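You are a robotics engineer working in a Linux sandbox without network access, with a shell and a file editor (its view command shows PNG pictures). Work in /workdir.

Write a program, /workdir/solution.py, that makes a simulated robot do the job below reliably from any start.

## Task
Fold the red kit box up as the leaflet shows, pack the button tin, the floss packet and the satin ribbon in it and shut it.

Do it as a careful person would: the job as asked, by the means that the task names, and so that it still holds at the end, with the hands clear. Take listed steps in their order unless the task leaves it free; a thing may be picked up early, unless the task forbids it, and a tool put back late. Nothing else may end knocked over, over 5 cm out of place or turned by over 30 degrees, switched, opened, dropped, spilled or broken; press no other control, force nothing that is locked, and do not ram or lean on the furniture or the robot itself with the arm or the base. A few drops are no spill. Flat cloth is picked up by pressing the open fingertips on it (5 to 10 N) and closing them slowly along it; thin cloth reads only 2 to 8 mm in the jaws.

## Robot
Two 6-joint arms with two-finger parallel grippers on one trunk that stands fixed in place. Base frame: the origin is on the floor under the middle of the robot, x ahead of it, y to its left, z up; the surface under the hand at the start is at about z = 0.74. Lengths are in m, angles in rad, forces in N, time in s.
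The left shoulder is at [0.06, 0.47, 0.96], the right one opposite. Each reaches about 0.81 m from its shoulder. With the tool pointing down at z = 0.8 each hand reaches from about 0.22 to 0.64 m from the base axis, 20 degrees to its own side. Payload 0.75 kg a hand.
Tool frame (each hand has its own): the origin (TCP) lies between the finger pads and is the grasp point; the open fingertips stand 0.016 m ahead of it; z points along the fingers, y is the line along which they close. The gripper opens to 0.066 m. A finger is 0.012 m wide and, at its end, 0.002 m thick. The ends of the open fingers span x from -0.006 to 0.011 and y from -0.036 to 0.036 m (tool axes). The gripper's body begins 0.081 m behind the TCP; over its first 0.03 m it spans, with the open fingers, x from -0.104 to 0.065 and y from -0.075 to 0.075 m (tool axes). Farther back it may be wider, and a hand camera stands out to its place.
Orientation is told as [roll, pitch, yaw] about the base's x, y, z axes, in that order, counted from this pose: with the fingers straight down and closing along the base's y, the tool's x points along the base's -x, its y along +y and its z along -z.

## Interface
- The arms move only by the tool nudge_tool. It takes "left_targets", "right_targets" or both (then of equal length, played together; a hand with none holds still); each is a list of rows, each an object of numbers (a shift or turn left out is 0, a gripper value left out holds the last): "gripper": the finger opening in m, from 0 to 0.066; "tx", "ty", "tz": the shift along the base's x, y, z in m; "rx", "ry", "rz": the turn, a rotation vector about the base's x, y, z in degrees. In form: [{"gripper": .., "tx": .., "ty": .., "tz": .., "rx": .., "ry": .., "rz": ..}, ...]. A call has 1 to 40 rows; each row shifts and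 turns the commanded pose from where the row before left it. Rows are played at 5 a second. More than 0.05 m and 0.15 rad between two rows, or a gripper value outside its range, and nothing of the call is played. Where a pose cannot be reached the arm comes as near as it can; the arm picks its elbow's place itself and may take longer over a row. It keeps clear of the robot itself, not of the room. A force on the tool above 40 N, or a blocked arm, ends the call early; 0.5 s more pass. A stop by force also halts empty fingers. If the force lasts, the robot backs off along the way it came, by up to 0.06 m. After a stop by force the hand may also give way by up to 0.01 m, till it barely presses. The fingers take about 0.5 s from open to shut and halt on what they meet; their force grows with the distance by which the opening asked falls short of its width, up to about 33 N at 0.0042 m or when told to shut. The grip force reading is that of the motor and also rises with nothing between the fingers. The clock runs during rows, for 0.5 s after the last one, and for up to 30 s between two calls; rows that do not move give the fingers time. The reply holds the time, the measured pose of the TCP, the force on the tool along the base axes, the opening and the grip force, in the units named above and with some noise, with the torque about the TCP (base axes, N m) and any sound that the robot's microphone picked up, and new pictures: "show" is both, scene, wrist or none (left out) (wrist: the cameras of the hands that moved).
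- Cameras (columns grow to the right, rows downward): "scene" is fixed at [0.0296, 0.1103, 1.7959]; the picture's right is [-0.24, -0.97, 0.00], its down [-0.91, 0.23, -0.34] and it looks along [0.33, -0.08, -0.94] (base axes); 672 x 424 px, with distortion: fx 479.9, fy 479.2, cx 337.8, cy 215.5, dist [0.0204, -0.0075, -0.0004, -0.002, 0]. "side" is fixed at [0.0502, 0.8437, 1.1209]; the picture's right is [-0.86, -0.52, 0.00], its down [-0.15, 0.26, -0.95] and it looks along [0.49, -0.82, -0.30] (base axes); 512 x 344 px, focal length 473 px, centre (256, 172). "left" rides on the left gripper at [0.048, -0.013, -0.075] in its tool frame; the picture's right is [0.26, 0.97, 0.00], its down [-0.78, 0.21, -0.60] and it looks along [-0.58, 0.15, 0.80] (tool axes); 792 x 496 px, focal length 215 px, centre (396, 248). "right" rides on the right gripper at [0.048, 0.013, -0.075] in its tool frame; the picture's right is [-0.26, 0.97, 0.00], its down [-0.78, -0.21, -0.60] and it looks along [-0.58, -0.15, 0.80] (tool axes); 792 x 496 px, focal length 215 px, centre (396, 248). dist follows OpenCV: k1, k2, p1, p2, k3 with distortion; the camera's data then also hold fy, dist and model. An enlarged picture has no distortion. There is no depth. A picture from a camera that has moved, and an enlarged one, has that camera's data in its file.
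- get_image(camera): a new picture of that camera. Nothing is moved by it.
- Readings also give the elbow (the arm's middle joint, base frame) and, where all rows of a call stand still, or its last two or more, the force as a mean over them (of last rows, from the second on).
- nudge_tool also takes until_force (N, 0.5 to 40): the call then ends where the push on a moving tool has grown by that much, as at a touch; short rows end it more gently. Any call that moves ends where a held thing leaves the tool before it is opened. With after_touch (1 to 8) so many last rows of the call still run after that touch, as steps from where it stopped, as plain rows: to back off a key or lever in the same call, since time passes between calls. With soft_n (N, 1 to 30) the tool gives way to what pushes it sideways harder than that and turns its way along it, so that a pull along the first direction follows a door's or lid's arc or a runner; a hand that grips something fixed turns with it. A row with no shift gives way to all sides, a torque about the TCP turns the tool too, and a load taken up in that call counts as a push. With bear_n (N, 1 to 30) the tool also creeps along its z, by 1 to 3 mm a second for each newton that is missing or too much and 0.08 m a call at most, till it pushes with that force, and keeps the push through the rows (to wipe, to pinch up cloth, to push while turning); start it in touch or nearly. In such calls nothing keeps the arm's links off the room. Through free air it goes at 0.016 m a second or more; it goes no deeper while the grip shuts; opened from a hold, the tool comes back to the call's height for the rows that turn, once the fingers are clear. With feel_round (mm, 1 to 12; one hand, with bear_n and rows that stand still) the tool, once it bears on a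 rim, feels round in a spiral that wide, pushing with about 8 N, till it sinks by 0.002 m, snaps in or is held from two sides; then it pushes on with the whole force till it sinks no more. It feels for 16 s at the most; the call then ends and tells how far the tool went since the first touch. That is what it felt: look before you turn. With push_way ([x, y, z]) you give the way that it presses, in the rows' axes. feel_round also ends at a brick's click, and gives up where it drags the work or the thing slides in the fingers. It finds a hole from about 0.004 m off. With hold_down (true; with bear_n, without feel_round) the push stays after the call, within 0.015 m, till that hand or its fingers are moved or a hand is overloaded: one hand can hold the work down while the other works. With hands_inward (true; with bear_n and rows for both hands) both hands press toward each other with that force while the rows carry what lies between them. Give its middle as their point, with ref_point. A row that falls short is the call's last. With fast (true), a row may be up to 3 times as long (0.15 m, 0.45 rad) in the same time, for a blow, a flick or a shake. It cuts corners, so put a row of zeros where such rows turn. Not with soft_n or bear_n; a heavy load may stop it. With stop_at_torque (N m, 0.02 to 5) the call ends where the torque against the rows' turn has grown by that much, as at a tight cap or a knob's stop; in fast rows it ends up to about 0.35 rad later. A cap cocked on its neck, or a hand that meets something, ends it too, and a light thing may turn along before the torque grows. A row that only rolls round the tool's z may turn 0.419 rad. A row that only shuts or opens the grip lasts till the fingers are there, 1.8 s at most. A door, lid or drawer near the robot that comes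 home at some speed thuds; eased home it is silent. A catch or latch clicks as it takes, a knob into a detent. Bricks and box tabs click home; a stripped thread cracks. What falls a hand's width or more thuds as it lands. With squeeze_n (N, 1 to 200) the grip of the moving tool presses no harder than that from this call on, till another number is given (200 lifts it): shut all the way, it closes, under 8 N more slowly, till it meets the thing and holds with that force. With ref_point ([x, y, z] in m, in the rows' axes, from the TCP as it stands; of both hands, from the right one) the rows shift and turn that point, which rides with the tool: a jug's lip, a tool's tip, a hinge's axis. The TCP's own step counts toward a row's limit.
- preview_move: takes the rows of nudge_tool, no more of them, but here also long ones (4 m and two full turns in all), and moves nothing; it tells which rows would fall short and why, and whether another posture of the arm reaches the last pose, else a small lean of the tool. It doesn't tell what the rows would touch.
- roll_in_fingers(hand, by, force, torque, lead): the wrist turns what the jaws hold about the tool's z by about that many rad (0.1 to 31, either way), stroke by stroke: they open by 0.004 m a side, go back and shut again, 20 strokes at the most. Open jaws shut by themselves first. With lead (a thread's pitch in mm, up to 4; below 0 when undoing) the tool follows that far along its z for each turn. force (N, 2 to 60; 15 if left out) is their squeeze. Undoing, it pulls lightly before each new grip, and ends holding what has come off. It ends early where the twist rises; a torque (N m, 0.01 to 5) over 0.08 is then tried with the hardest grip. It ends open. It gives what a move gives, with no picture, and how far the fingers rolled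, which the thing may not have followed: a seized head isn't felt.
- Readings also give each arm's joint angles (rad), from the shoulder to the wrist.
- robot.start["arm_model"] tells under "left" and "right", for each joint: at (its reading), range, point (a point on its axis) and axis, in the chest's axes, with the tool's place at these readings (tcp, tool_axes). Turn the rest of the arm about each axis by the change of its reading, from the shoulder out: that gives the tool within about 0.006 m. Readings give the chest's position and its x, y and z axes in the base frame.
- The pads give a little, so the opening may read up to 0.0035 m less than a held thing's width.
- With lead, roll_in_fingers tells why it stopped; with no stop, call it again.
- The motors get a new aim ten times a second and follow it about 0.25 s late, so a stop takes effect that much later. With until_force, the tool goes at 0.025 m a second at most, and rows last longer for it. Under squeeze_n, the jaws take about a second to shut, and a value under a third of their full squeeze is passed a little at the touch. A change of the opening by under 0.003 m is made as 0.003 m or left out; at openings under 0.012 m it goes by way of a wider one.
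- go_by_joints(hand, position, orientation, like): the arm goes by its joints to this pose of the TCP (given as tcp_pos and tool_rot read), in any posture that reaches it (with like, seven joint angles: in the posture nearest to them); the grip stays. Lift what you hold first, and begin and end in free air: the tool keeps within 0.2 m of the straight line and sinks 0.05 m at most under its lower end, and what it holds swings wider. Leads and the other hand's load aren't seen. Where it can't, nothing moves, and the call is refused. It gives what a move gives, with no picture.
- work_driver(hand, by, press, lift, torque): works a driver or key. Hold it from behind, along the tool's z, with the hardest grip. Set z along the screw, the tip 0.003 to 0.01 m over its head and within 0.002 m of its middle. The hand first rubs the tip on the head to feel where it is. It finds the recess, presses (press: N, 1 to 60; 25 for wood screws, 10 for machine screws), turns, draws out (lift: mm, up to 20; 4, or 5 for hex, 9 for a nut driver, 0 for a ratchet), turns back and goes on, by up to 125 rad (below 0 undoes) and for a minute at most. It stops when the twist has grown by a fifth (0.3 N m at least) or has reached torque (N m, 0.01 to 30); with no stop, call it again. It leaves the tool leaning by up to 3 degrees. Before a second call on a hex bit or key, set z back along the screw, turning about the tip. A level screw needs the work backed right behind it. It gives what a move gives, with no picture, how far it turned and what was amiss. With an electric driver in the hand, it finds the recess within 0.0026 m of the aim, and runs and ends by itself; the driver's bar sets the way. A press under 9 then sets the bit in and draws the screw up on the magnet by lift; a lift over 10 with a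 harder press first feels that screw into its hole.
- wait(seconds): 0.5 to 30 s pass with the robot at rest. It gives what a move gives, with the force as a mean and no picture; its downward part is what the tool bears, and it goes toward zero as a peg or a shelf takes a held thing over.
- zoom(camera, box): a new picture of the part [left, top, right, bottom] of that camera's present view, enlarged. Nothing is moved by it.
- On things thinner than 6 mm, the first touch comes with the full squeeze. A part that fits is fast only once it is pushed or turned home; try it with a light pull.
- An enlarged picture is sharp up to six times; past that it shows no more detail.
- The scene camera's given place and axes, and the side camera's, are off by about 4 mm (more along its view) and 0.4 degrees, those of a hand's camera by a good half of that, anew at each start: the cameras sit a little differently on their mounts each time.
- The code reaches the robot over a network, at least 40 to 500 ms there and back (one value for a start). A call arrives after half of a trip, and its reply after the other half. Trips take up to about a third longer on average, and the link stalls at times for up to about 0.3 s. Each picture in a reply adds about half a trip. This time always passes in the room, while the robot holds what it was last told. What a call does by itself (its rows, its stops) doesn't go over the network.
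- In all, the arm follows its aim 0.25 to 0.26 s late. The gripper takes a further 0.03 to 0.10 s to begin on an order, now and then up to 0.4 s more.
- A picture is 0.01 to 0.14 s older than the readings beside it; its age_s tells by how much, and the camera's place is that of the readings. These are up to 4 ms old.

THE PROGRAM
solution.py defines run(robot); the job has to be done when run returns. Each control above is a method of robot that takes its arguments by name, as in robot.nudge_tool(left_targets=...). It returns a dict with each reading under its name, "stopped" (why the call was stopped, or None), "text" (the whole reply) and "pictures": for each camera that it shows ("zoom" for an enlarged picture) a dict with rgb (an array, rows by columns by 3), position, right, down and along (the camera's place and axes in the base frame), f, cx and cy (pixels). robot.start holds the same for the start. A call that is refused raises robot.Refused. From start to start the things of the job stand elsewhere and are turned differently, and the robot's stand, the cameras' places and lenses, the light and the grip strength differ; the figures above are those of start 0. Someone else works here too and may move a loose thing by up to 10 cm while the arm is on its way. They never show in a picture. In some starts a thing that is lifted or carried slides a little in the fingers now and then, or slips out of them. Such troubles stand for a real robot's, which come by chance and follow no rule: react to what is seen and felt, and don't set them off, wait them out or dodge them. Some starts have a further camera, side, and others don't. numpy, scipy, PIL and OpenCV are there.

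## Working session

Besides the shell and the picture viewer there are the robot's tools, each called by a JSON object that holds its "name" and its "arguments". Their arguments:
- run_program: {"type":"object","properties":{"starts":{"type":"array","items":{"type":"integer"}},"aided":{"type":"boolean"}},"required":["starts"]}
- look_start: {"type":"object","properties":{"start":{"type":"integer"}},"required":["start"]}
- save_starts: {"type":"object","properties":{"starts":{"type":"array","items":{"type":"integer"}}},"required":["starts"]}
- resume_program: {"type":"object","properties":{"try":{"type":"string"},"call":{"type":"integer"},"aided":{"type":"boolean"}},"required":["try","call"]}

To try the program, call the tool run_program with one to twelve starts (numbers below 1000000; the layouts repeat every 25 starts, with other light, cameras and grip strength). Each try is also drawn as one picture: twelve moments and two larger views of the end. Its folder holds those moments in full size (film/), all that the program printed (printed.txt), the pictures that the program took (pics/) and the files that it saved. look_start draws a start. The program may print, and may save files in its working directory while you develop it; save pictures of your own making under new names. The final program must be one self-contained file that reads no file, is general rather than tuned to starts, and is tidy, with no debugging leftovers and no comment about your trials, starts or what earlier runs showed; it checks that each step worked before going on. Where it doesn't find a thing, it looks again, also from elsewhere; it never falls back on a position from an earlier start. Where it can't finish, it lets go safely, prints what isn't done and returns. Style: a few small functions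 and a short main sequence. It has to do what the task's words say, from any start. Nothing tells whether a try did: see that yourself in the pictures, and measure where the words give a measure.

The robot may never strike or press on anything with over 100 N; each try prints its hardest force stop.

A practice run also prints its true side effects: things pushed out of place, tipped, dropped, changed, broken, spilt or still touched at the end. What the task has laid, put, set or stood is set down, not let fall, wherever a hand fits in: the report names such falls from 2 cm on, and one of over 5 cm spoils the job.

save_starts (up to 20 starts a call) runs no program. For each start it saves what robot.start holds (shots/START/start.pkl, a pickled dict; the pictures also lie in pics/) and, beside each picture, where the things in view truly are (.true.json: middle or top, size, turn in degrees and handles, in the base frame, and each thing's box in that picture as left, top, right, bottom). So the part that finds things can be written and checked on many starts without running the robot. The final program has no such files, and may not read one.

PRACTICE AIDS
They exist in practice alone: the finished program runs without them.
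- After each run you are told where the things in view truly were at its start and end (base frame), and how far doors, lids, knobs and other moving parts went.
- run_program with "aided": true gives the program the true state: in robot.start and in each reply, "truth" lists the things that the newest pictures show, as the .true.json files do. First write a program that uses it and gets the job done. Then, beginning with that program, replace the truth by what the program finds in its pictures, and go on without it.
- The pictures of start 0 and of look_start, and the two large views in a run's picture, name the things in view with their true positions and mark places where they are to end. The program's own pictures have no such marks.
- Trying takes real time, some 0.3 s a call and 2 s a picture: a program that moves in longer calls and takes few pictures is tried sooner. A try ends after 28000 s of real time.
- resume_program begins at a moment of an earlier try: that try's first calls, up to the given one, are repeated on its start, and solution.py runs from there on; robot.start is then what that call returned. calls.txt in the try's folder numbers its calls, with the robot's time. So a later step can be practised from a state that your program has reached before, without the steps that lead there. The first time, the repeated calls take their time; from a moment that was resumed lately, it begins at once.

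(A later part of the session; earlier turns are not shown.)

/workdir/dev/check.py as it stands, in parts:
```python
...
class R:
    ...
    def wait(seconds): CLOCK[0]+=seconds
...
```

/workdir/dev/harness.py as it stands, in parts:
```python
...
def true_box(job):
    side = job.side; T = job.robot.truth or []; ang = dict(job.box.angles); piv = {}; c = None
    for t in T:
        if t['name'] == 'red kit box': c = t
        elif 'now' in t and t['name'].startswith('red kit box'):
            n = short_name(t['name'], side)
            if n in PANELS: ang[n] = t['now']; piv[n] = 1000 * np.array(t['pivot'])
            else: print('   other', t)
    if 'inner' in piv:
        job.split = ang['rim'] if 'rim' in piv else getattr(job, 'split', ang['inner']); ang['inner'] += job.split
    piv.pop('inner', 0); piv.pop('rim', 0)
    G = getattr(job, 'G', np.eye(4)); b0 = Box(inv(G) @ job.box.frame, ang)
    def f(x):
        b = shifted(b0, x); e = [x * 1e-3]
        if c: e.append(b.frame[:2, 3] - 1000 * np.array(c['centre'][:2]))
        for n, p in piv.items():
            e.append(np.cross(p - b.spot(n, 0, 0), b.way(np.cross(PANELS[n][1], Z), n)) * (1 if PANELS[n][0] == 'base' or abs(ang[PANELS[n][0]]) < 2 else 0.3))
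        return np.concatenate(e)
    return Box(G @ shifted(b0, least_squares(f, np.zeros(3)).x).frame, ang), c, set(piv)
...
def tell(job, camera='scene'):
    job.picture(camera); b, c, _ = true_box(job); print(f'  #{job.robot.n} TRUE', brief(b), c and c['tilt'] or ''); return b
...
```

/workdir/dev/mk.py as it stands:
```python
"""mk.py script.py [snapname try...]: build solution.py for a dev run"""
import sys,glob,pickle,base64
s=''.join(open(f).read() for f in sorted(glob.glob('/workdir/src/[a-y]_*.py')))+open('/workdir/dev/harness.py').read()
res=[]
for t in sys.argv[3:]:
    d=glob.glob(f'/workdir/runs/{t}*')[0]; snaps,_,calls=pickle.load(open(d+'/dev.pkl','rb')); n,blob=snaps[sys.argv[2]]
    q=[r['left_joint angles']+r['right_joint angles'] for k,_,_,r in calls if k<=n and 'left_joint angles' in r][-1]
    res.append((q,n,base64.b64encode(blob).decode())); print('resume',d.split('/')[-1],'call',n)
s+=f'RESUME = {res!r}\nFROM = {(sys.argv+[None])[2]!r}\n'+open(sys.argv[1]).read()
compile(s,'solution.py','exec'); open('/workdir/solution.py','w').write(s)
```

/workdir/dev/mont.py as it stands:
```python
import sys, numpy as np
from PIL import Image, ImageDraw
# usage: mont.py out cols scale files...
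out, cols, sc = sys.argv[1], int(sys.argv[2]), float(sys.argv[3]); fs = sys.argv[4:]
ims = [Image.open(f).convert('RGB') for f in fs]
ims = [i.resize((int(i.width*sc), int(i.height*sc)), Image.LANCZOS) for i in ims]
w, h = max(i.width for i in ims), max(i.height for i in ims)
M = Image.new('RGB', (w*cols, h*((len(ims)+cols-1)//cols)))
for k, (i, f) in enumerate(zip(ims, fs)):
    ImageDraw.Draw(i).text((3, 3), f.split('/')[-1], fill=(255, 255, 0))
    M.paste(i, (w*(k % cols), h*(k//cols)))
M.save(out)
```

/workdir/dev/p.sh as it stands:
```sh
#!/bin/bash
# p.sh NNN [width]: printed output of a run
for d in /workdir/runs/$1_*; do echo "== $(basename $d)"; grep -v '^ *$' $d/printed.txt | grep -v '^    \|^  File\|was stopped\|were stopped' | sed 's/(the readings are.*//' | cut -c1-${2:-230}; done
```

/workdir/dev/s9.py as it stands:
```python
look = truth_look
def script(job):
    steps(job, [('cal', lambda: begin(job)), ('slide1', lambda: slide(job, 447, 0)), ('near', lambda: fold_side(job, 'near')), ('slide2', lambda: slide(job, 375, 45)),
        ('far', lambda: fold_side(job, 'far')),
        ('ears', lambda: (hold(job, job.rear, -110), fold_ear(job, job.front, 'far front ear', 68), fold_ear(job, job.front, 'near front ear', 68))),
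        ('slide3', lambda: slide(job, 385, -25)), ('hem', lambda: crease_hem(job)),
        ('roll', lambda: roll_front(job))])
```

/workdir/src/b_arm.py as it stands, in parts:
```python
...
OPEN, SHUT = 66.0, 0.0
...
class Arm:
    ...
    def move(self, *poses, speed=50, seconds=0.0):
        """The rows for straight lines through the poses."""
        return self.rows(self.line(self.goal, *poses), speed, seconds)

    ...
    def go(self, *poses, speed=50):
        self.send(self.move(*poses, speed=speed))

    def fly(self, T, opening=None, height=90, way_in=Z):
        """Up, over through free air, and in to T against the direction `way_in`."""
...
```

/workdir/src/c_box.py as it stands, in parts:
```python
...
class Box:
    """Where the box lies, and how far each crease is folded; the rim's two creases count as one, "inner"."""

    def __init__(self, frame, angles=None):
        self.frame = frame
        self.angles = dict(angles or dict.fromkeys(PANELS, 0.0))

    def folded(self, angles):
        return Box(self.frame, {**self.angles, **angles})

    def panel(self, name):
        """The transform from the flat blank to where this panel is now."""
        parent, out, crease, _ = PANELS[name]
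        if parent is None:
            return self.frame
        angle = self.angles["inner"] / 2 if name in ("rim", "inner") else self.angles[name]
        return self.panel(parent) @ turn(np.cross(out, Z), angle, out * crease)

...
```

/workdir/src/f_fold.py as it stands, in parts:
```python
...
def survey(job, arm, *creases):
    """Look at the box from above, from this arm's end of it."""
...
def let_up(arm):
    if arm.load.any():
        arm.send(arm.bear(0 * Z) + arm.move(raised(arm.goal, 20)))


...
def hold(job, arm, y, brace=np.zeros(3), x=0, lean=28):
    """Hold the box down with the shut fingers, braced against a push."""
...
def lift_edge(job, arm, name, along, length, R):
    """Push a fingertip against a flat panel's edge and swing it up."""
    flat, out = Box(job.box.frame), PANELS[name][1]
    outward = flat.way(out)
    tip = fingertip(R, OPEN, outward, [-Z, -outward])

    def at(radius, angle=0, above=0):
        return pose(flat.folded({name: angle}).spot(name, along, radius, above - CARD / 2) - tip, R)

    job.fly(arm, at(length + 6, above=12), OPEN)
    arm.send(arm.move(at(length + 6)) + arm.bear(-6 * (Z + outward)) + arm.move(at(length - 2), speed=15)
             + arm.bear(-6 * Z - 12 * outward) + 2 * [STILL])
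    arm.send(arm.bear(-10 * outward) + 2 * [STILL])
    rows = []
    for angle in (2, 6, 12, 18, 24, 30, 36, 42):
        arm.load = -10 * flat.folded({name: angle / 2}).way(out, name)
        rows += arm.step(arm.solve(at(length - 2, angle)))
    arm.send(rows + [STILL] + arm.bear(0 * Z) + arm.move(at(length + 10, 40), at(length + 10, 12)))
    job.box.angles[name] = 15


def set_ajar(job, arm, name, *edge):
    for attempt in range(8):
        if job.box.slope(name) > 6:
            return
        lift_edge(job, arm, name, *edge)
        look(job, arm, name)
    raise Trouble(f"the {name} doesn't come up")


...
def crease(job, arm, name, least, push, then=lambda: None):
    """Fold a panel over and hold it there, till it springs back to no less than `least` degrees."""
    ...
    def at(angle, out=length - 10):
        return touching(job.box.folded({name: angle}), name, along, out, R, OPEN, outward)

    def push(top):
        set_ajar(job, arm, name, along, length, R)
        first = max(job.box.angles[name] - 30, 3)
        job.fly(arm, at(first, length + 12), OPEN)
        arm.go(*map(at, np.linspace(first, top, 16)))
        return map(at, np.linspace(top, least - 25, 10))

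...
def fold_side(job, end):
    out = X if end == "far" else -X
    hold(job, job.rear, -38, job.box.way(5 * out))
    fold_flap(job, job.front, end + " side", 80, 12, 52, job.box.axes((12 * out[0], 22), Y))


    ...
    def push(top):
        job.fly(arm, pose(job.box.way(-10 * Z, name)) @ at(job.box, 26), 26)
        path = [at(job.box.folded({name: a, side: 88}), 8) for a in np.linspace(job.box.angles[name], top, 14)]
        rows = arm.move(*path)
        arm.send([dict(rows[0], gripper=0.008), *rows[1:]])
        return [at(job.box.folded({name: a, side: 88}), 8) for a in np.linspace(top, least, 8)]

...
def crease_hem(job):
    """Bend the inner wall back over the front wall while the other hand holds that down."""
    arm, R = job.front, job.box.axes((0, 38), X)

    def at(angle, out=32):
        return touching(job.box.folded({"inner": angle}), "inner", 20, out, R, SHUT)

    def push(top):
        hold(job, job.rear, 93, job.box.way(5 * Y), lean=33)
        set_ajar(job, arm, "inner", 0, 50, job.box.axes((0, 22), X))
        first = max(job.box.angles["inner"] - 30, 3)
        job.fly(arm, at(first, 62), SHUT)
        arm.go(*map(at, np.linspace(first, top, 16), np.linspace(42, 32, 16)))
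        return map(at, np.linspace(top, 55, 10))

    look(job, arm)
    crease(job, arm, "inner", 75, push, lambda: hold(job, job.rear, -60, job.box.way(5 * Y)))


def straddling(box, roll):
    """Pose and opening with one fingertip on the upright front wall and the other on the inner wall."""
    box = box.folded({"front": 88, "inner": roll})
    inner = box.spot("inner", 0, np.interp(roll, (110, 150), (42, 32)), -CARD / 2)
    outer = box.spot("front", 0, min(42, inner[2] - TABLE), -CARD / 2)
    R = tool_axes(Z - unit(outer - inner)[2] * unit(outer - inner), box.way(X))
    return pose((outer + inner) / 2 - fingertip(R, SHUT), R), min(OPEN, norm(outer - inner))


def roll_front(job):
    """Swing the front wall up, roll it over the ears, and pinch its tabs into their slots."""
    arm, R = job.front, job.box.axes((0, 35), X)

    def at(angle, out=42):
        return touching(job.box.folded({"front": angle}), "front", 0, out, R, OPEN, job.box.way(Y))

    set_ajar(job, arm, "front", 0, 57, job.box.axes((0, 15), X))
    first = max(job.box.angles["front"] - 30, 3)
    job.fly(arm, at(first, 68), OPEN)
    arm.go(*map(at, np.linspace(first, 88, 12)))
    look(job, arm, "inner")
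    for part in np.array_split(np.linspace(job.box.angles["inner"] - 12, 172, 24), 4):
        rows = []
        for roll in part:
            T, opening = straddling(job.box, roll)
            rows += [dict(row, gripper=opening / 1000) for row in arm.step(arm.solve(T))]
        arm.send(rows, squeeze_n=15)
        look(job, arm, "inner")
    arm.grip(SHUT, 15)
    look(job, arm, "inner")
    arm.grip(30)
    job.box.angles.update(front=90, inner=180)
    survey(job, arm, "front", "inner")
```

```bash
cd /workdir && dev/p.sh 030; python3 dev/post.py 030 106 200 | cut -c1-120; sed -n '1,400p' runs/030_start6/calls.txt | tail -5
```

```text
== 030_start6
== resumed #105 t=268
  #113 TRUE (391.6,27.5,1.9) fs=85 ffe=73 ns=84 nfe=73 
== slide3 #113 t=288
  #115 TRUE (391.6,27.5,1.9) fs=85 ffe=73 ns=84 nfe=73 
  #123 TRUE (391.5,27.0,1.7) fs=81 ffe=73 ns=83 nfe=73 
  #129 TRUE (391.5,27.5,1.7) inner=8 fs=81 ffe=73 ns=83 nfe=73 
  #139 TRUE (391.5,26.5,1.8) inner=75 fs=81 ffe=73 ns=83 nfe=73 
== hem #139 t=350
  #145 TRUE (391.5,25.5,1.8) inner=26 fs=81 ffe=73 ns=83 nfe=73 
  #151 TRUE (392.2,25.0,1.8) inner=24 fs=81 ffe=73 ns=83 nfe=73 
  #157 TRUE (392.2,24.8,1.8) inner=23 fs=81 ffe=73 ns=83 nfe=73 
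  #163 TRUE (391.8,24.5,1.8) inner=22 fs=81 ffe=73 ns=83 nfe=73 
  #169 TRUE (391.8,24.5,1.8) inner=22 fs=81 ffe=73 ns=83 nfe=73 
  #175 TRUE (391.5,24.5,1.7) inner=22 fs=81 ffe=73 ns=83 nfe=73 
  #181 TRUE (391.5,23.8,1.8) inner=21 fs=81 ffe=73 ns=83 nfe=73 
  #187 TRUE (391.5,23.8,1.8) inner=21 fs=81 ffe=73 ns=83 nfe=73 
Traceback (most recent call last):
<run_path>.Trouble: the front doesn't come up
106 r 13 tips [-1.5 39.7 16.2] F [ 1.4 -1.3  2.7] w=0.0 
107 l 7 tips [   2.5 -111.7   22.2] F [ 5.6  4.5 -4.3] w=0.0 
108 l 16 tips [   2.9 -190.4   16.6] F [1.2 1.  4. ] w=0.0 
109 l 20 tips [   9.2 -272.6    1.2] F [3.8 6.3 4.3] w=0.0 
109 r 20 tips [  7.7 -43.2   1.8] F [-3.7  8.6  8.3] w=0.0 
110 l 9 tips [   9.6 -274.9   72.9] F [-1.1 -1.4 -4.7] w=0.0 
110 r 9 tips [  6.6 -41.9  71.1] F [ 1.4  1.1 -5.7] w=0.0 
111 r 11 tips [ 5.6 55.6 95.2] F [ 5.6 -5.  -2.8] w=0.0 
116 l 15 tips [-5.  94.8 13.1] F [-6.1 -9.4  3.4] w=0.0 
117 l 7 tips [-2.8 97.9  0.9] F [ -4.5 -10.4  25.7] w=0.0 
118 r 20 tips [  0.1 136.6  35.3] [  0.  198.6  10.3] F [ 1.6 -0.9  2.4] w=66.0 
119 r 17 tips [  2.  130.3  25.3] [  1.4 192.3   0.5] F [-2.6 14.4 11.2] w=66.0 
120 r 5 tips [  1.2 129.8  25.5] [  0.8 191.9   0.8] F [-8.8 16.1  5.1] w=66.0 
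121 r 19 tips [  0.1 138.3  37.9] [ -0.  200.2  12.9] F [ 0.3 -1.5  2.8] w=66.0 
124 r 8 tips [  0.  138.8  36. ] [ -0.1 200.8  11.2] F [0.4 0.7 3.5] w=66.0 
125 r 17 tips [  0.7 129.7  25.6] [  0.2 191.7   0.8] F [-2.9 15.2 10.4] w=66.0 
126 r 5 tips [  0.  129.4  25.1] [  0.1 191.4   0.5] F [-3.1 13.9  5.3] w=66.0 
127 r 19 tips [ -1.6 139.   37.4] [ -1.5 200.9  12.4] F [ 0.6 -1.5  3.4] w=66.0 
130 r 13 tips [ 19.7 203.5   1.2] F [-7.1  2.6  7.6] w=0.0 
131 r 14 tips [ 22.8 116.   27.4] F [-5.9  5.9  3.7] w=0.0 
133 r 8 tips [ 17.9 159.7  28.2] F [ 4.2 -2.4 -0.4] w=0.0 
134 l 7 tips [-3.  97.4 21.2] F [ 8.3  9.7 -5.3] w=0.0 
135 l 12 tips [  0.8 -61.3  17.1] F [0.1 0.8 2. ] w=0.0 
136 l 7 tips [  1.5 -62.4   1.5] F [-6.9 -9.6 30.3] w=0.0 
137 r 20 tips [  1.4 128.4  97.6] F [ 3.4 -0.7 -3.4] w=0.0 
140 r 20 tips [-0.6 84.6 29.8] [ -1.  148.7  12.7] F [0.1 1.9 3.9] w=65.5 
141 r 17 tips [-7.2 62.4 20.8] [ -6.1 126.4   2.4] F [-2.9  6.6  5.7] w=65.8 
142 r 5 tips [-14.2  56.2  21.6] [-12.3 119.8   3.1] F [-4.6  3.   1.2] w=65.5 
143 r 19 tips [ 0.3 86.8 30.9] [  0.3 150.8  13.7] F [ 0.  -1.1  2.1] w=65.5 
146 r 8 tips [ 1.4 85.1 29.4] [  1.3 149.   11.9] F [-0.3 -1.1  2. ] w=65.5 
147 r 17 tips [-6.5 62.7 20.3] [ -5.8 127.    2.3] F [-1.5  6.5  5.1] w=66.0 
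148 r 5 tips [-16.2  53.9  21. ] [-14.3 117.5   2.6] F [ 0.1  0.5 -0.3] w=65.5 
149 r 19 tips [ 0.2 85.5 31.8] [  0.3 149.5  14.7] F [-0.2 -1.3  3. ] w=65.5 
152 r 8 tips [ 0.9 84.1 28.4] [  0.8 148.2  11.3] F [ 1.4 -2.   2.4] w=65.5 
153 r 17 tips [-10.2  59.1  20.1] [ -8.9 123.2   2.1] F [-3.2  5.3  5.7] w=65.8 
154 r 5 tips [-14.5  54.8  20.5] [-12.9 118.6   2.2] F [-2.5  2.6 -0.6] w=65.5 
155 r 19 tips [ 0.6 86.6 31.6] [  0.4 150.7  14.6] F [ 0.3 -1.4  2.6] w=65.5 
158 r 8 tips [ 2.  86.8 28.8] [  1.6 150.8  11.6] F [-0.2  1.1  2.3] w=65.5 
159 r 17 tips [-8.3 60.8 21. ] [ -6.9 124.9   2.8] F [-2.9  5.5  2.1] w=65.8 
160 r 5 tips [-15.3  53.4  22. ] [-13.2 117.    3.7] F [-2.7  3.4  1. ] w=65.5 
161 r 19 tips [-1.1 86.1 31.5] [ -0.8 150.2  14.4] F [ 0.6 -0.8  2.2] w=65.5 
164 r 8 tips [ 0.8 85.2 29.8] [  0.9 149.2  12.7] F [ 1.2 -0.6  3.4] w=65.5 
165 r 17 tips [-11.8  58.4  20.8] [-10.5 122.5   2.6] F [-2.5  5.7  4.3] w=65.8 
166 r 5 tips [-16.2  52.9  21.6] [-14.4 116.6   3.1] F [-2.5  2.9  0.6] w=65.5 
167 r 19 tips [-0.7 85.9 31.2] [ -0.5 150.   14.1] F [ 0.2 -1.6  2.7] w=65.5 
170 r 8 tips [ 1.4 85.1 30.7] [  1.1 149.2  13.7] F [ 1.  -1.   3.2] w=65.5 
171 r 17 tips [-18.4  52.3  20.4] [-16.  116.    2.1] F [-1.1  1.7  1.9] w=65.5 
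172 r 5 tips [-20.   52.5  20.3] [-17.7 116.2   2. ] F [-3.1  2.4 -0.1] w=65.5 
173 r 19 tips [-2.3 85.4 30.5] [ -2.1 149.5  13.4] F [0.4 0.1 2.1] w=65.5 
176 r 8 tips [ 1.3 85.  28.1] [  1.3 149.   10.9] F [ 1.1 -0.7  2.9] w=65.5 
177 r 17 tips [-9.3 61.6 21.2] [ -8.  125.6   2.9] F [-0.8  6.1  5.4] w=65.8 
178 r 5 tips [-16.5  53.9  21.3] [-14.4 117.5   2.8] F [-3.5  3.3 -0.3] w=65.5 
179 r 19 tips [-3.  85.6 31.3] [ -2.7 149.7  14.3] F [ 0.  -1.4  3.6] w=65.5 
182 r 8 tips [ 1.5 84.4 29.3] [  1.2 148.4  12.3] F [ 1.1 -0.7  2. ] w=65.5 
183 r 17 tips [-14.   55.7  20.9] [-12.  119.7   2.7] F [0.  3.  3.7] w=65.8 
184 r 5 tips [-18.   52.4  21.1] [-15.8 116.1   2.8] F [-2.6  1.1 -0.8] w=65.5 
185 r 19 tips [-1.6 85.7 31.1] [ -1.4 149.7  13.9] F [ 0.2 -1.1  3.1] w=65.5 
183 448.8 s nudge_tool
184 450.4 s nudge_tool
185 454.9 s nudge_tool
186 455.0 s get_image
187 455.2 s get_image
```

View /workdir/runs/030_start6/film.png

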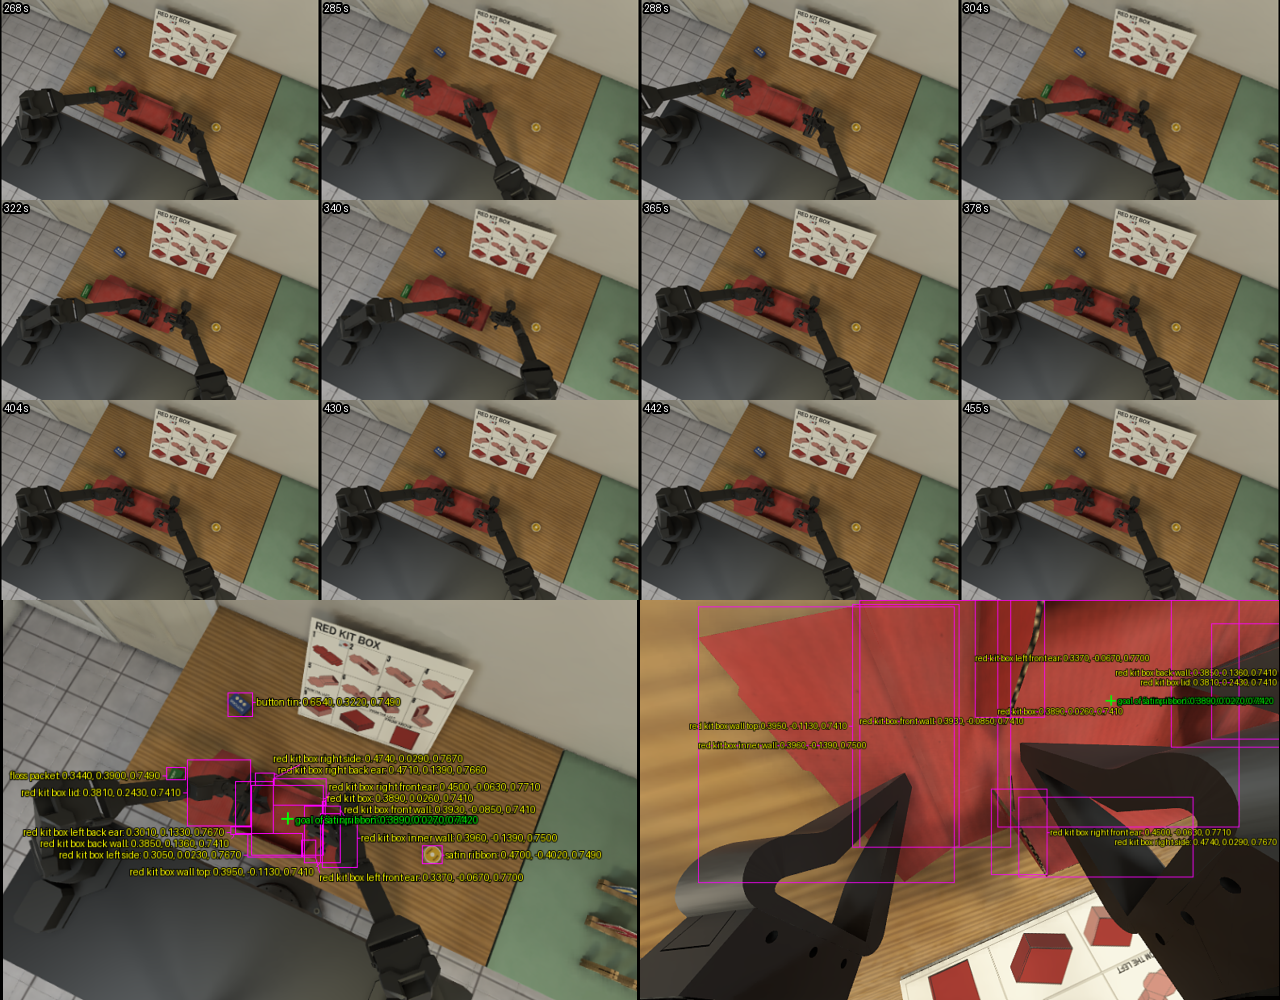

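```bash
cd /workdir && python3 - <<'EOF'
p='src/c_box.py'; s=open(p).read()
s=s.replace('''angle = self.angles["inner"] / 2 if name in ("rim", "inner") else self.angles[name]''','''angle = self.angles[name] - (self.angles["rim"] if name == "inner" else 0)''')
s=s.replace('''; the rim's two creases count as one, "inner"."""''','''; the inner wall's angle includes the rim's."""''')
open(p,'w').write(s)
p='src/f_fold.py'; s=open(p).read()
s=s.replace("job.fly(arm, at(length + 6, above=12), OPEN)","job.fly(arm, at(length + 22, above=12), OPEN)")
s=s.replace("arm.move(at(length + 10, 40), at(length + 10, 12)))","arm.move(at(length + 10, 40), at(length + 22, 12)))")
s=s.replace('''set_ajar(job, arm, "front", 0, 57,''','''set_ajar(job, arm, "front", 0, 58,''').replace("at(first, 68)","at(first, 80)").replace("hold(job, job.rear, 93,","hold(job, job.rear, 91,")
s=s.replace('crease(job, arm, "inner", 75,','crease(job, arm, "inner", 78,')
s=s.replace('''    box = box.folded({"front": 88, "inner": roll})''','''    box = box.folded({"front": 88, "inner": roll, "rim": max(box.angles["rim"], 2 * (roll - 140))})''')
s=s.replace("front=90, inner=180","front=90, rim=90, inner=180")
open(p,'w').write(s)
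p='dev/harness.py'; s=open(p).read()
s=s.replace('''    if 'inner' in piv:
        job.split = ang['rim'] if 'rim' in piv else getattr(job, 'split', ang['inner']); ang['inner'] += job.split
    piv.pop('inner', 0); piv.pop('rim', 0)
''','''    if 'inner' in piv: ang['inner'] += ang['rim']
''')
open(p,'w').write(s)
EOF
sed -i 's/for attempt in range(8):/for attempt in range(4):/' src/f_fold.py
python3 dev/mk.py dev/s9.py slide3 030_start6
```

```text
resume 030_start6 call 113
```

{"name": "resume_program", "arguments": {"try": "030_start6", "call": 113, "aided": true}}

```text
start 6: the program ran to its end; ended at 405 s after 61 calls; force stops 0; side effects: kit box is still touched; picture: runs/031_start6/film.png
truly, at the start (base frame, m): red kit box middle [0.443, -0.066, 0.741], turned 5.0 degrees; button tin middle [0.654, 0.322, 0.749], turned 73.0 degrees; red kit box inside top [0.443, -0.065, 0.742], turned 5.0 degrees; floss packet middle [0.349, 0.343, 0.749], turned 29.0 degrees; satin ribbon middle [0.47, -0.402, 0.749], turned 156.0 degrees; red kit box lid middle [0.424, 0.151, 0.741], turned to 0.0 degrees (shut 90.0, open 0.0); red kit box left front ear middle [0.346, -0.186, 0.741], turned to -0.0 degrees (shut 90.0, open 0.0); red kit box left lid wing middle [0.326, 0.146, 0.741], turned to 0.0 degrees (shut 90.0, open 0.0); red kit box front wall middle [0.452, -0.177, 0.741], turned to -0.0 degrees (shut 90.0, open 0.0); red kit box lid flap middle [0.415, 0.253, 0.741], turned to 0.0 degrees (shut 90.0, open 0.0); red kit box wall top middle [0.454, -0.205, 0.741], turned to -0.0 degrees (shut 90.0, open 0.0); red kit box inner wall middle [0.457, -0.233, 0.741], turned to -0.0 degrees (shut 90.0, open 0.0); red kit box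 left side middle [0.336, -0.075, 0.741], turned to -0.0 degrees (shut 90.0, open 0.0); red kit box back wall middle [0.433, 0.044, 0.741], turned to -0.0 degrees (shut 90.0, open 0.0); red kit box right lid wing middle [0.522, 0.163, 0.741], turned to 0.0 degrees (shut 90.0, open 0.0); red kit box left back ear middle [0.327, 0.034, 0.741], turned to 0.0 degrees (shut 90.0, open 0.0)
truly, at the end (base frame, m): red kit box middle [0.381, 0.016, 0.741], turned 3.0 degrees; button tin middle [0.654, 0.322, 0.749], turned 73.0 degrees; red kit box inside top [0.381, 0.017, 0.742], turned 3.0 degrees; floss packet middle [0.344, 0.389, 0.749], turned 2.0 degrees; satin ribbon middle [0.47, -0.402, 0.749], turned 156.0 degrees; red kit box back wall middle [0.375, 0.126, 0.741], turned to 0.5 degrees (shut 90.0, open 0.0); red kit box inner wall middle [0.387, -0.085, 0.803], turned to 79.8 degrees (shut 90.0, open 0.0); red kit box wall top middle [0.388, -0.102, 0.784], turned to 6.4 degrees (shut 90.0, open 0.0); red kit box right back ear middle [0.459, 0.13, 0.767], turned to -0.7 degrees (shut 90.0, open 0.0); red kit box left back ear middle [0.292, 0.121, 0.767], turned to -0.6 degrees (shut 90.0, open 0.0); red kit box front wall middle [0.387, -0.085, 0.761], turned to 51.4 degrees (shut 90.0, open 0.0); red kit box right front ear middle [0.44, -0.066, 0.769], turned to 84.0 degrees (shut 90.0, open 0.0); red kit box right side middle [0.464, 0.02, 0.767], turned to 85.1 degrees (shut 90.0, open 0.0); red kit box left side middle [0.298, 0.011, 0.767], turned to 84.7 degrees (shut 90.0, open 0.0); red kit box left front ear middle [0.332, -0.072, 0.769], turned to 83.8 degrees (shut 90.0, open 0.0); red kit box lid middle [0.37, 0.233, 0.741], turned to -0.7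 degrees (shut 90.0, open 0.0)
truly, parts that move: red kit box lid turns from 90 (shut) to 0 (open) degrees: 0 at the start, -0.7 to 0.2 on the way, -0.7 at the end; red kit box left front ear turns from 90 (shut) to 0 (open) degrees: -0 at the start, -0 to 104.9 on the way, 83.8 at the end; red kit box left lid wing turns from 90 (shut) to 0 (open) degrees: 0 at the start, 0 to 0.1 on the way, 0.1 at the end; red kit box front wall turns from 90 (shut) to 0 (open) degrees: -0 at the start, -0 to 92.4 on the way, 51.4 at the end; red kit box lid flap turns from 90 (shut) to 0 (open) degrees: 0 at the start, 0 to 0.2 on the way, 0.2 at the end; red kit box wall top turns from 90 (shut) to 0 (open) degrees: -0 at the start, -0.1 to 19.9 on the way, 6.4 at the end; red kit box inner wall turns from 90 (shut) to 0 (open) degrees: -0 at the start, -0.1 to 135 on the way, 79.8 at the end; red kit box left side turns from 90 (shut) to 0 (open) degrees: -0 at the start, -0 to 87.9 on the way, 84.7 at the end
```

```bash
cd /workdir && dev/p.sh 031; python3 dev/post.py 031 114 200 | cut -c1-120
```

```text
== 031_start6
== resumed #113 t=288
  #115 TRUE (391.6,27.5,1.9) fs=85 ffe=73 ns=84 nfe=73 
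  #123 TRUE (391.5,26.5,1.9) fs=81 ffe=73 ns=83 nfe=73 
  #129 TRUE (391.5,26.5,1.8) fs=81 ffe=73 ns=83 nfe=73 
  #135 TRUE (391.5,26.5,1.8) inner=6 fs=81 ffe=73 ns=83 nfe=73 
  #145 TRUE (391.5,24.5,2.7) inner=80 fs=81 ffe=74 ns=83 nfe=74 
== hem #145 t=363
  #151 TRUE (391.5,24.4,2.9) front=19 inner=80 fs=78 ffe=74 ns=79 nfe=74 
  #155 TRUE (391.5,23.9,2.9) front=85 inner=73 fs=76 ffe=93 ns=76 nfe=92 
  #158 TRUE (391.5,23.9,2.9) front=91 inner=78 fs=79 ffe=100 ns=79 nfe=100 
  #161 TRUE (391.5,23.8,3.0) front=92 rim=5 inner=85 fs=81 ffe=103 ns=81 nfe=103 
  #164 TRUE (391.5,23.8,3.0) front=92 rim=10 inner=88 fs=82 ffe=103 ns=82 nfe=103 
  #167 TRUE (391.5,24.1,3.0) front=92 rim=13 inner=90 fs=82 ffe=104 ns=82 nfe=104 
  #170 TRUE (391.9,24.0,2.9) front=92 rim=20 inner=92 fs=83 ffe=105 ns=83 nfe=105 
  #174 TRUE (383.5,13.8,2.7) front=51 rim=6 inner=86 fs=85 ffe=84 ns=85 nfe=84 
== roll #174 t=404
116 l 15 tips [-3.1 92.7 13.7] F [-5.7 -8.1  3.6] w=0.0 
117 l 7 tips [-2.6 94.3  0.1] F [ 0.1 -6.2 28.1] w=0.0 
118 r 20 tips [  1.7 152.7  34.9] [  1.6 214.6  10. ] F [ 0.8 -1.5  3.6] w=66.0 
119 r 18 tips [  2.6 131.3  25.2] [  1.6 193.3   0.5] F [-6.2 17.4 10.4] w=66.0 
120 r 5 tips [  3.3 130.5  25.3] [  2.6 192.5   0.5] F [-1.1 13.7  5.4] w=66.0 
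121 r 19 tips [ -0.4 150.4  39.6] [ -0.6 212.5  15. ] F [ 0.6 -1.7  3.7] w=66.0 
124 r 8 tips [ -1.1 152.6  36.4] [ -1.2 214.7  11.6] F [ 1.5 -1.9  2.7] w=66.0 
125 r 18 tips [ -0.7 129.7  25.3] [ -1.3 191.8   0.7] F [-3.9 14.3  9.1] w=66.0 
126 r 5 tips [ -0.7 129.5  25. ] [ -0.7 191.6   0.4] F [-3.4 13.1  5. ] w=66.0 
127 r 19 tips [ -0.3 151.8  39.6] [ -0.5 213.8  14.8] F [ 0.4 -0.5  2.9] w=66.0 
130 r 8 tips [  0.4 154.3  36.8] [ -0.2 216.3  12. ] F [ 1.7 -0.3  2.6] w=66.0 
131 r 18 tips [  0.4 130.2  25.4] [  0.2 192.3   0.7] F [-5.4 16.8  9.2] w=66.0 
132 r 5 tips [  0.4 129.9  25.1] [  0.4 192.    0.5] F [-5.1 15.2  4.4] w=66.0 
133 r 19 tips [ -0.2 149.5  40.1] [ -0.4 211.5  15.3] F [ 1.4 -0.7  3.5] w=66.0 
136 r 12 tips [ 20.7 203.8   1.6] F [-5.  2.  4.] w=0.0 
137 r 14 tips [ 23.3 116.9  20.3] F [-5.4  5.4  4.4] w=0.0 
139 r 8 tips [ 19.3 160.2  27.1] F [ 3.4 -4.1 -1.6] w=0.0 
140 l 7 tips [-2.  93.7 21.4] F [ 7.3  9.1 -6.1] w=0.0 
141 l 12 tips [  0.4 -62.4  16. ] F [-1.4 -0.6  2.7] w=0.0 
142 l 7 tips [  1.2 -61.8   0.9] F [-1.8 -7.4 30.8] w=0.0 
143 r 20 tips [  2.7 129.7  96.6] F [ 0.5  1.1 -4.1] w=0.0 
146 r 20 tips [-1.6 99.9 31.1] [ -1.3 163.9  13.9] F [ 0.9 -0.8  2.2] w=65.5 
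147 r 18 tips [ 0.9 78.1 17.1] [  0.5 142.8   0.4] F [-6.5 17.5 10.6] w=66.0 
148 r 5 tips [ 0.1 77.4 17.1] [ -0.2 142.1   0.4] F [ 0.2 10.5  4.3] w=66.0 
149 r 19 tips [ 1.3 98.9 36.1] [  1.2 162.8  18.6] F [ 0.5 -1.4  2.9] w=65.5 
152 r 13 tips [ -2.1 111.2  39. ] [ -2.6 165.8   1.3] F [-3.1  2.8  5.1] w=65.5 
153 r 13 tips [ 1.8 34.7 79.1] [ 1.4 89.7 41.1] F [-7.6  8.4  2.8] w=66.0 
156 r 7 tips [ 2.6 43.1 65.9] [ 2.5 86.5 44. ] F [-5.1  6.3  2.5] w=47.8 
159 r 6 tips [ 2.1 40.8 60.2] [ 2.1 79.6 58.7] F [-5.9  7.1 11.7] w=38.0 
162 r 6 tips [ 2.9 52.8 58.1] [ 3.  78.4 58.3] F [-1.2 -0.2 24.9] w=24.8 
165 r 6 tips [ 3.3 62.5 57.5] [ 3.3 77.3 58. ] F [-13.1  14.   27.5] w=14.0 
168 r 2 tips [ 3.9 72.8 57.1] F [-5.9  5.  32.4] w=0.5 
171 r 2 tips [ 3.4 47.9 51. ] [ 3.6 77.5 51.6] F [-2.7 -0.6 16.9] w=28.8 
172 r 21 tips [ 18.6 130.7  96.7] [-12.1 130.6  93.9] F [ 7.3 -4.4 -2.9] w=30.0 
```

```bash
cd /workdir && ls runs/031_start6/pics/*right.png | tr '\n' ' '; python3 dev/mont.py /tmp/a.png 2 0.85 $(ls runs/031_start6/pics/*right.png | tail -8 | head -4)
sed -i 's/"front": 88, "inner": roll/"front": 83, "inner": roll/; s/np.linspace(first, 88, 12)/np.linspace(first, 83, 12)/' src/f_fold.py; python3 dev/mk.py dev/s9.py hem 031_start6
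```

```text
runs/031_start6/pics/150_right.png runs/031_start6/pics/159_right.png runs/031_start6/pics/165_right.png runs/031_start6/pics/171_right.png runs/031_start6/pics/182_right.png runs/031_start6/pics/188_right.png runs/031_start6/pics/192_right.png runs/031_start6/pics/195_right.png runs/031_start6/pics/198_right.png runs/031_start6/pics/201_right.png runs/031_start6/pics/204_right.png runs/031_start6/pics/207_right.png runs/031_start6/pics/211_right.png resume 031_start6 call 145
```

View /tmp/a.png

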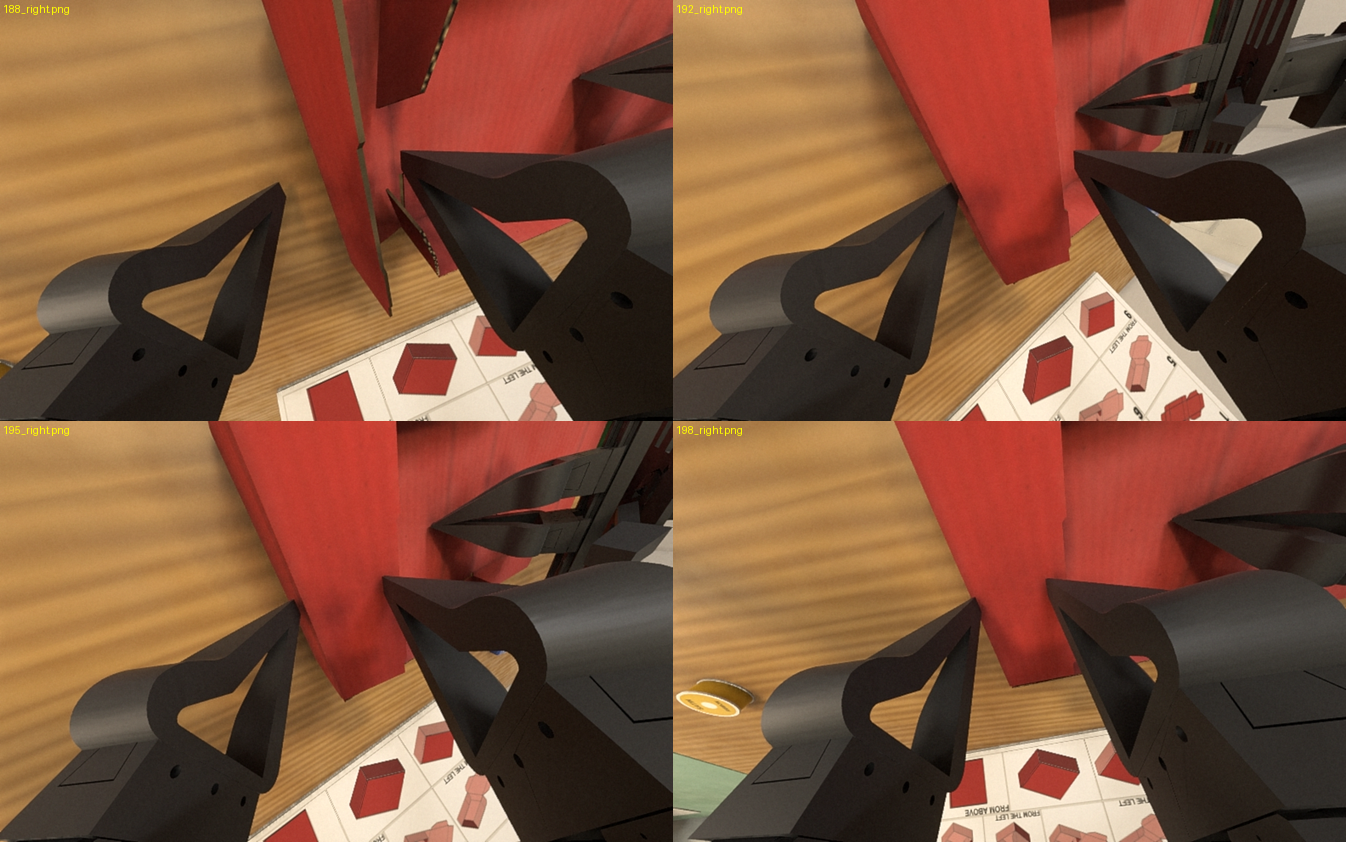

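{"name": "resume_program", "arguments": {"try": "031_start6", "call": 145, "aided": true}}

```text
start 6: the program ran to its end; ended at 409 s after 29 calls; force stops 0; side effects: kit box is still touched; picture: runs/032_start6/film.png
truly, at the start (base frame, m): red kit box middle [0.443, -0.066, 0.741], turned 5.0 degrees; button tin middle [0.654, 0.322, 0.749], turned 73.0 degrees; red kit box inside top [0.443, -0.065, 0.742], turned 5.0 degrees; floss packet middle [0.349, 0.343, 0.749], turned 29.0 degrees; satin ribbon middle [0.47, -0.402, 0.749], turned 156.0 degrees; red kit box lid middle [0.424, 0.151, 0.741], turned to 0.0 degrees (shut 90.0, open 0.0); red kit box left front ear middle [0.346, -0.186, 0.741], turned to -0.0 degrees (shut 90.0, open 0.0); red kit box left lid wing middle [0.326, 0.146, 0.741], turned to 0.0 degrees (shut 90.0, open 0.0); red kit box front wall middle [0.452, -0.177, 0.741], turned to -0.0 degrees (shut 90.0, open 0.0); red kit box lid flap middle [0.415, 0.253, 0.741], turned to 0.0 degrees (shut 90.0, open 0.0); red kit box wall top middle [0.454, -0.205, 0.741], turned to -0.0 degrees (shut 90.0, open 0.0); red kit box inner wall middle [0.457, -0.233, 0.741], turned to -0.0 degrees (shut 90.0, open 0.0); red kit box left side middle [0.336, -0.075, 0.741], turned to -0.0 degrees (shut 90.0, open 0.0); red kit box back wall middle [0.433, 0.044, 0.741], turned to -0.0 degrees (shut 90.0, open 0.0); red kit box right lid wing middle [0.522, 0.163, 0.741], turned to 0.0 degrees (shut 90.0, open 0.0); red kit box left back ear middle [0.327, 0.034, 0.741], turned to 0.0 degrees (shut 90.0, open 0.0)
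truly, at the end (base frame, m): red kit box middle [0.389, 0.026, 0.741], turned 3.0 degrees; button tin middle [0.654, 0.322, 0.749], turned 73.0 degrees; red kit box inside top [0.389, 0.027, 0.742], turned 3.0 degrees; floss packet middle [0.344, 0.389, 0.749], turned 2.0 degrees; satin ribbon middle [0.47, -0.402, 0.749], turned 156.0 degrees; red kit box back wall middle [0.383, 0.136, 0.741], turned to 0.0 degrees (shut 90.0, open 0.0); red kit box inner wall middle [0.395, -0.077, 0.804], turned to 79.7 degrees (shut 90.0, open 0.0); red kit box wall top middle [0.396, -0.093, 0.783], turned to 1.5 degrees (shut 90.0, open 0.0); red kit box right back ear middle [0.466, 0.14, 0.767], turned to -0.7 degrees (shut 90.0, open 0.0); red kit box left back ear middle [0.299, 0.13, 0.767], turned to -0.6 degrees (shut 90.0, open 0.0); red kit box front wall middle [0.395, -0.075, 0.761], turned to 50.8 degrees (shut 90.0, open 0.0); red kit box right side middle [0.472, 0.03, 0.767], turned to 85.0 degrees (shut 90.0, open 0.0); red kit box left side middle [0.306, 0.021, 0.767], turned to 84.7 degrees (shut 90.0, open 0.0); red kit box right front ear middle [0.448, -0.056, 0.769], turned to 83.9 degrees (shut 90.0, open 0.0); red kit box left front ear middle [0.34, -0.063, 0.769], turned to 83.6 degrees (shut 90.0, open 0.0); red kit box lid middle [0.377, 0.243, 0.741], turned to -0.0 degrees (shut 90.0, open 0.0)
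truly, parts that move: red kit box lid turns from 90 (shut) to 0 (open) degrees: 0 at the start, 0 to 0.1 on the way, -0 at the end; red kit box left front ear turns from 90 (shut) to 0 (open) degrees: -0 at the start, -0 to 102.4 on the way, 83.6 at the end; red kit box left lid wing turns from 90 (shut) to 0 (open) degrees: 0 at the start, 0 to 0.1 on the way, 0.1 at the end; red kit box front wall turns from 90 (shut) to 0 (open) degrees: -0 at the start, -0 to 91.5 on the way, 50.8 at the end; red kit box lid flap turns from 90 (shut) to 0 (open) degrees: 0 at the start, 0 to 0 on the way, 0 at the end; red kit box wall top turns from 90 (shut) to 0 (open) degrees: -0 at the start, -0.1 to 11 on the way, 1.5 at the end; red kit box inner wall turns from 90 (shut) to 0 (open) degrees: -0 at the start, -0.1 to 135 on the way, 79.7 at the end; red kit box left side turns from 90 (shut) to 0 (open) degrees: -0 at the start, -0 to 86.7 on the way, 84.7 at the end
```

```bash
cd /workdir && dev/p.sh 032; python3 dev/post.py 032 114 200 | cut -c1-120
```

```text
== 032_start6
== resumed #145 t=363
  #151 TRUE (391.5,24.4,2.9) front=19 inner=80 fs=78 ffe=74 ns=79 nfe=74 
  #155 TRUE (391.5,23.8,2.9) front=80 inner=76 fs=75 ffe=88 ns=76 nfe=87 
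  #158 TRUE (391.5,23.8,2.8) front=84 inner=84 fs=78 ffe=94 ns=78 nfe=94 
  #161 TRUE (391.5,23.8,3.0) front=90 rim=2 inner=94 fs=83 ffe=100 ns=83 nfe=101 
  #164 TRUE (391.5,23.9,3.0) front=91 inner=99 fs=84 ffe=101 ns=84 nfe=102 
  #167 TRUE (391.5,23.9,2.9) front=91 inner=103 fs=85 ffe=100 ns=86 nfe=101 
  #170 TRUE (391.6,23.8,3.1) front=91 rim=2 inner=108 fs=86 ffe=98 ns=86 nfe=100 
  #174 TRUE (391.5,23.7,2.9) front=51 inner=81 fs=85 ffe=84 ns=85 nfe=84 
== roll #174 t=409
146 r 20 tips [-2.5 99.4 30.9] [ -2.2 163.5  13.7] F [ 0.2 -1.5  3. ] w=65.5 
147 r 18 tips [ 0.7 77.9 17.6] [  0.1 142.5   0.7] F [-3.8 15.2 10.2] w=66.0 
148 r 5 tips [ 0.6 77.9 17.6] [  0.1 142.5   0.7] F [-3.3 13.   4.4] w=66.0 
149 r 19 tips [ 1.9 99.2 35.7] [  1.5 163.2  18.3] F [-1.   1.   2.4] w=65.5 
152 r 13 tips [ -1.5 112.6  38.9] [ -2.2 167.1   1.3] F [-3.6  2.4  4.5] w=65.5 
153 r 12 tips [ 2.2 38.1 79.3] [ 1.7 93.  41.3] F [-7.   8.8  2.1] w=66.0 
156 r 7 tips [ 3.1 48.5 67.9] [ 2.6 90.8 44. ] F [-6.1  5.7  2.7] w=47.8 
159 r 6 tips [ 2.3 46.9 55.3] [ 2.4 85.7 51.9] F [-4.3  4.8  5.4] w=38.2 
162 r 6 tips [ 2.1 51.4 53.1] [ 2.1 83.2 52.8] F [ 2.6 -3.3 16.8] w=31.0 
165 r 6 tips [ 2.5 56.7 51.7] [ 2.6 84.  52. ] F [-7.9  7.2 21.7] w=26.5 
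168 r 2 tips [ 3.  63.4 50.9] [ 2.9 84.7 51.4] F [-8.4  8.5 23. ] w=20.5 
171 r 2 tips [ 0.7 60.7 31.7] [ 0.7 91.7 32.8] F [-0.1  0.3  4.6] w=30.2 
172 r 20 tips [ 17.6 130.5  96.3] [-13.1 130.5  93.6] F [ 6.4 -5.  -3.6] w=30.0 
```

```bash
cd /workdir
cat > dev/s11.py <<'EOF'
look = truth_look
def crease(job, arm, name, least, push, then=None):
    for top, seconds in [(140, 15), (140, 30), (150, 30), (165, 30)]:
        way_back = push(top); tell(job)
        job.robot.wait(seconds=seconds)
        arm.go(*way_back)
        survey(job, arm, name); print('top', top, seconds, job.box.angles[name])
        if job.box.angles[name] > 97: break
    job.robot.wait(seconds=10); tell(job); let_up(job.rear); tell(job)
def script(job):
    fold_side(job, 'far')
EOF
python3 dev/mk.py dev/s11.py slide2 026_start6
```

```text
resume 026_start6 call 64
```

{"name": "resume_program", "arguments": {"try": "026_start6", "call": 64, "aided": true}}

```text
start 6: the program ran to its end; ended at 337 s after 46 calls; force stops 0; side effects: none; picture: runs/033_start6/film.png
truly, at the start (base frame, m): red kit box middle [0.443, -0.066, 0.741], turned 5.0 degrees; button tin middle [0.654, 0.322, 0.749], turned 73.0 degrees; red kit box inside top [0.443, -0.065, 0.742], turned 5.0 degrees; floss packet middle [0.349, 0.343, 0.749], turned 29.0 degrees; satin ribbon middle [0.47, -0.402, 0.749], turned 156.0 degrees; red kit box lid middle [0.424, 0.151, 0.741], turned to 0.0 degrees (shut 90.0, open 0.0); red kit box left front ear middle [0.346, -0.186, 0.741], turned to -0.0 degrees (shut 90.0, open 0.0); red kit box left lid wing middle [0.326, 0.146, 0.741], turned to 0.0 degrees (shut 90.0, open 0.0); red kit box front wall middle [0.452, -0.177, 0.741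], turned to -0.0 degrees (shut 90.0, open 0.0); red kit box lid flap middle [0.415, 0.253, 0.741], turned to 0.0 degrees (shut 90.0, open 0.0); red kit box wall top middle [0.454, -0.205, 0.741], turned to -0.0 degrees (shut 90.0, open 0.0); red kit box inner wall middle [0.457, -0.233, 0.741], turned to -0.0 degrees (shut 90.0, open 0.0); red kit box left side middle [0.336, -0.075, 0.741], turned to -0.0 degrees (shut 90.0, open 0.0); red kit box back wall middle [0.433, 0.044, 0.741], turned to -0.0 degrees (shut 90.0, open 0.0); red kit box right lid wing middle [0.522, 0.163, 0.741], turned to 0.0 degrees (shut 90.0, open 0.0); red kit box left back ear middle [0.327, 0.034, 0.741], turned to 0.0 degrees (shut 90.0, open 0.0)
truly, at the end (base frame, m): red kit box middle [0.38, -0.047, 0.741], turned 0.0 degrees; button tin middle [0.654, 0.322, 0.749], turned 73.0 degrees; red kit box inside top [0.38, -0.046, 0.742], turned 0.0 degrees; floss packet middle [0.347, 0.347, 0.749], turned 34.0 degrees; satin ribbon middle [0.47, -0.402, 0.749], turned 156.0 degrees; red kit box back wall middle [0.38, 0.064, 0.741], turned to -0.0 degrees (shut 90.0, open 0.0); red kit box left side middle [0.297, -0.047, 0.767], turned to 84.3 degrees (shut 90.0, open 0.0); red kit box left back ear middle [0.296, 0.063, 0.767], turned to -0.6 degrees (shut 90.0, open 0.0); red kit box right side middle [0.462, -0.046, 0.767], turned to 89.4 degrees (shut 90.0, open 0.0); red kit box wall top middle [0.381, -0.186, 0.741], turned to 0.0 degrees (shut 90.0, open 0.0); red kit box inner wall middle [0.382, -0.214, 0.741], turned to -0.0 degrees (shut 90.0, open 0.0); red kit box front wall middle [0.381, -0.157, 0.741], turned to 0.0 degrees (shut 90.0, open 0.0); red kit box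 right back ear middle [0.467, 0.063, 0.767], turned to -13.0 degrees (shut 90.0, open 0.0); red kit box left front ear middle [0.297, -0.159, 0.767], turned to -0.6 degrees (shut 90.0, open 0.0); red kit box right front ear middle [0.469, -0.157, 0.767], turned to -13.0 degrees (shut 90.0, open 0.0); red kit box lid middle [0.379, 0.171, 0.741], turned to 0.0 degrees (shut 90.0, open 0.0)
truly, parts that move: red kit box lid turns from 90 (shut) to 0 (open) degrees: 0 at the start, 0 to 0 on the way, 0 at the end; red kit box left front ear turns from 90 (shut) to 0 (open) degrees: -0 at the start, -14.1 to -0 on the way, -0.6 at the end; red kit box left lid wing turns from 90 (shut) to 0 (open) degrees: 0 at the start, 0 to 0.1 on the way, 0.1 at the end; red kit box front wall turns from 90 (shut) to 0 (open) degrees: -0 at the start, -0 to -0 on the way, 0 at the end; red kit box lid flap turns from 90 (shut) to 0 (open) degrees: 0 at the start, 0 to 0.2 on the way, 0.2 at the end; red kit box wall top turns from 90 (shut) to 0 (open) degrees: -0 at the start, -0 to -0 on the way, 0 at the end; red kit box inner wall turns from 90 (shut) to 0 (open) degrees: -0 at the start, -0 to -0 on the way, -0 at the end; red kit box left side turns from 90 (shut) to 0 (open) degrees: -0 at the start, -0 to 144.6 on the way, 84.3 at the end
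```

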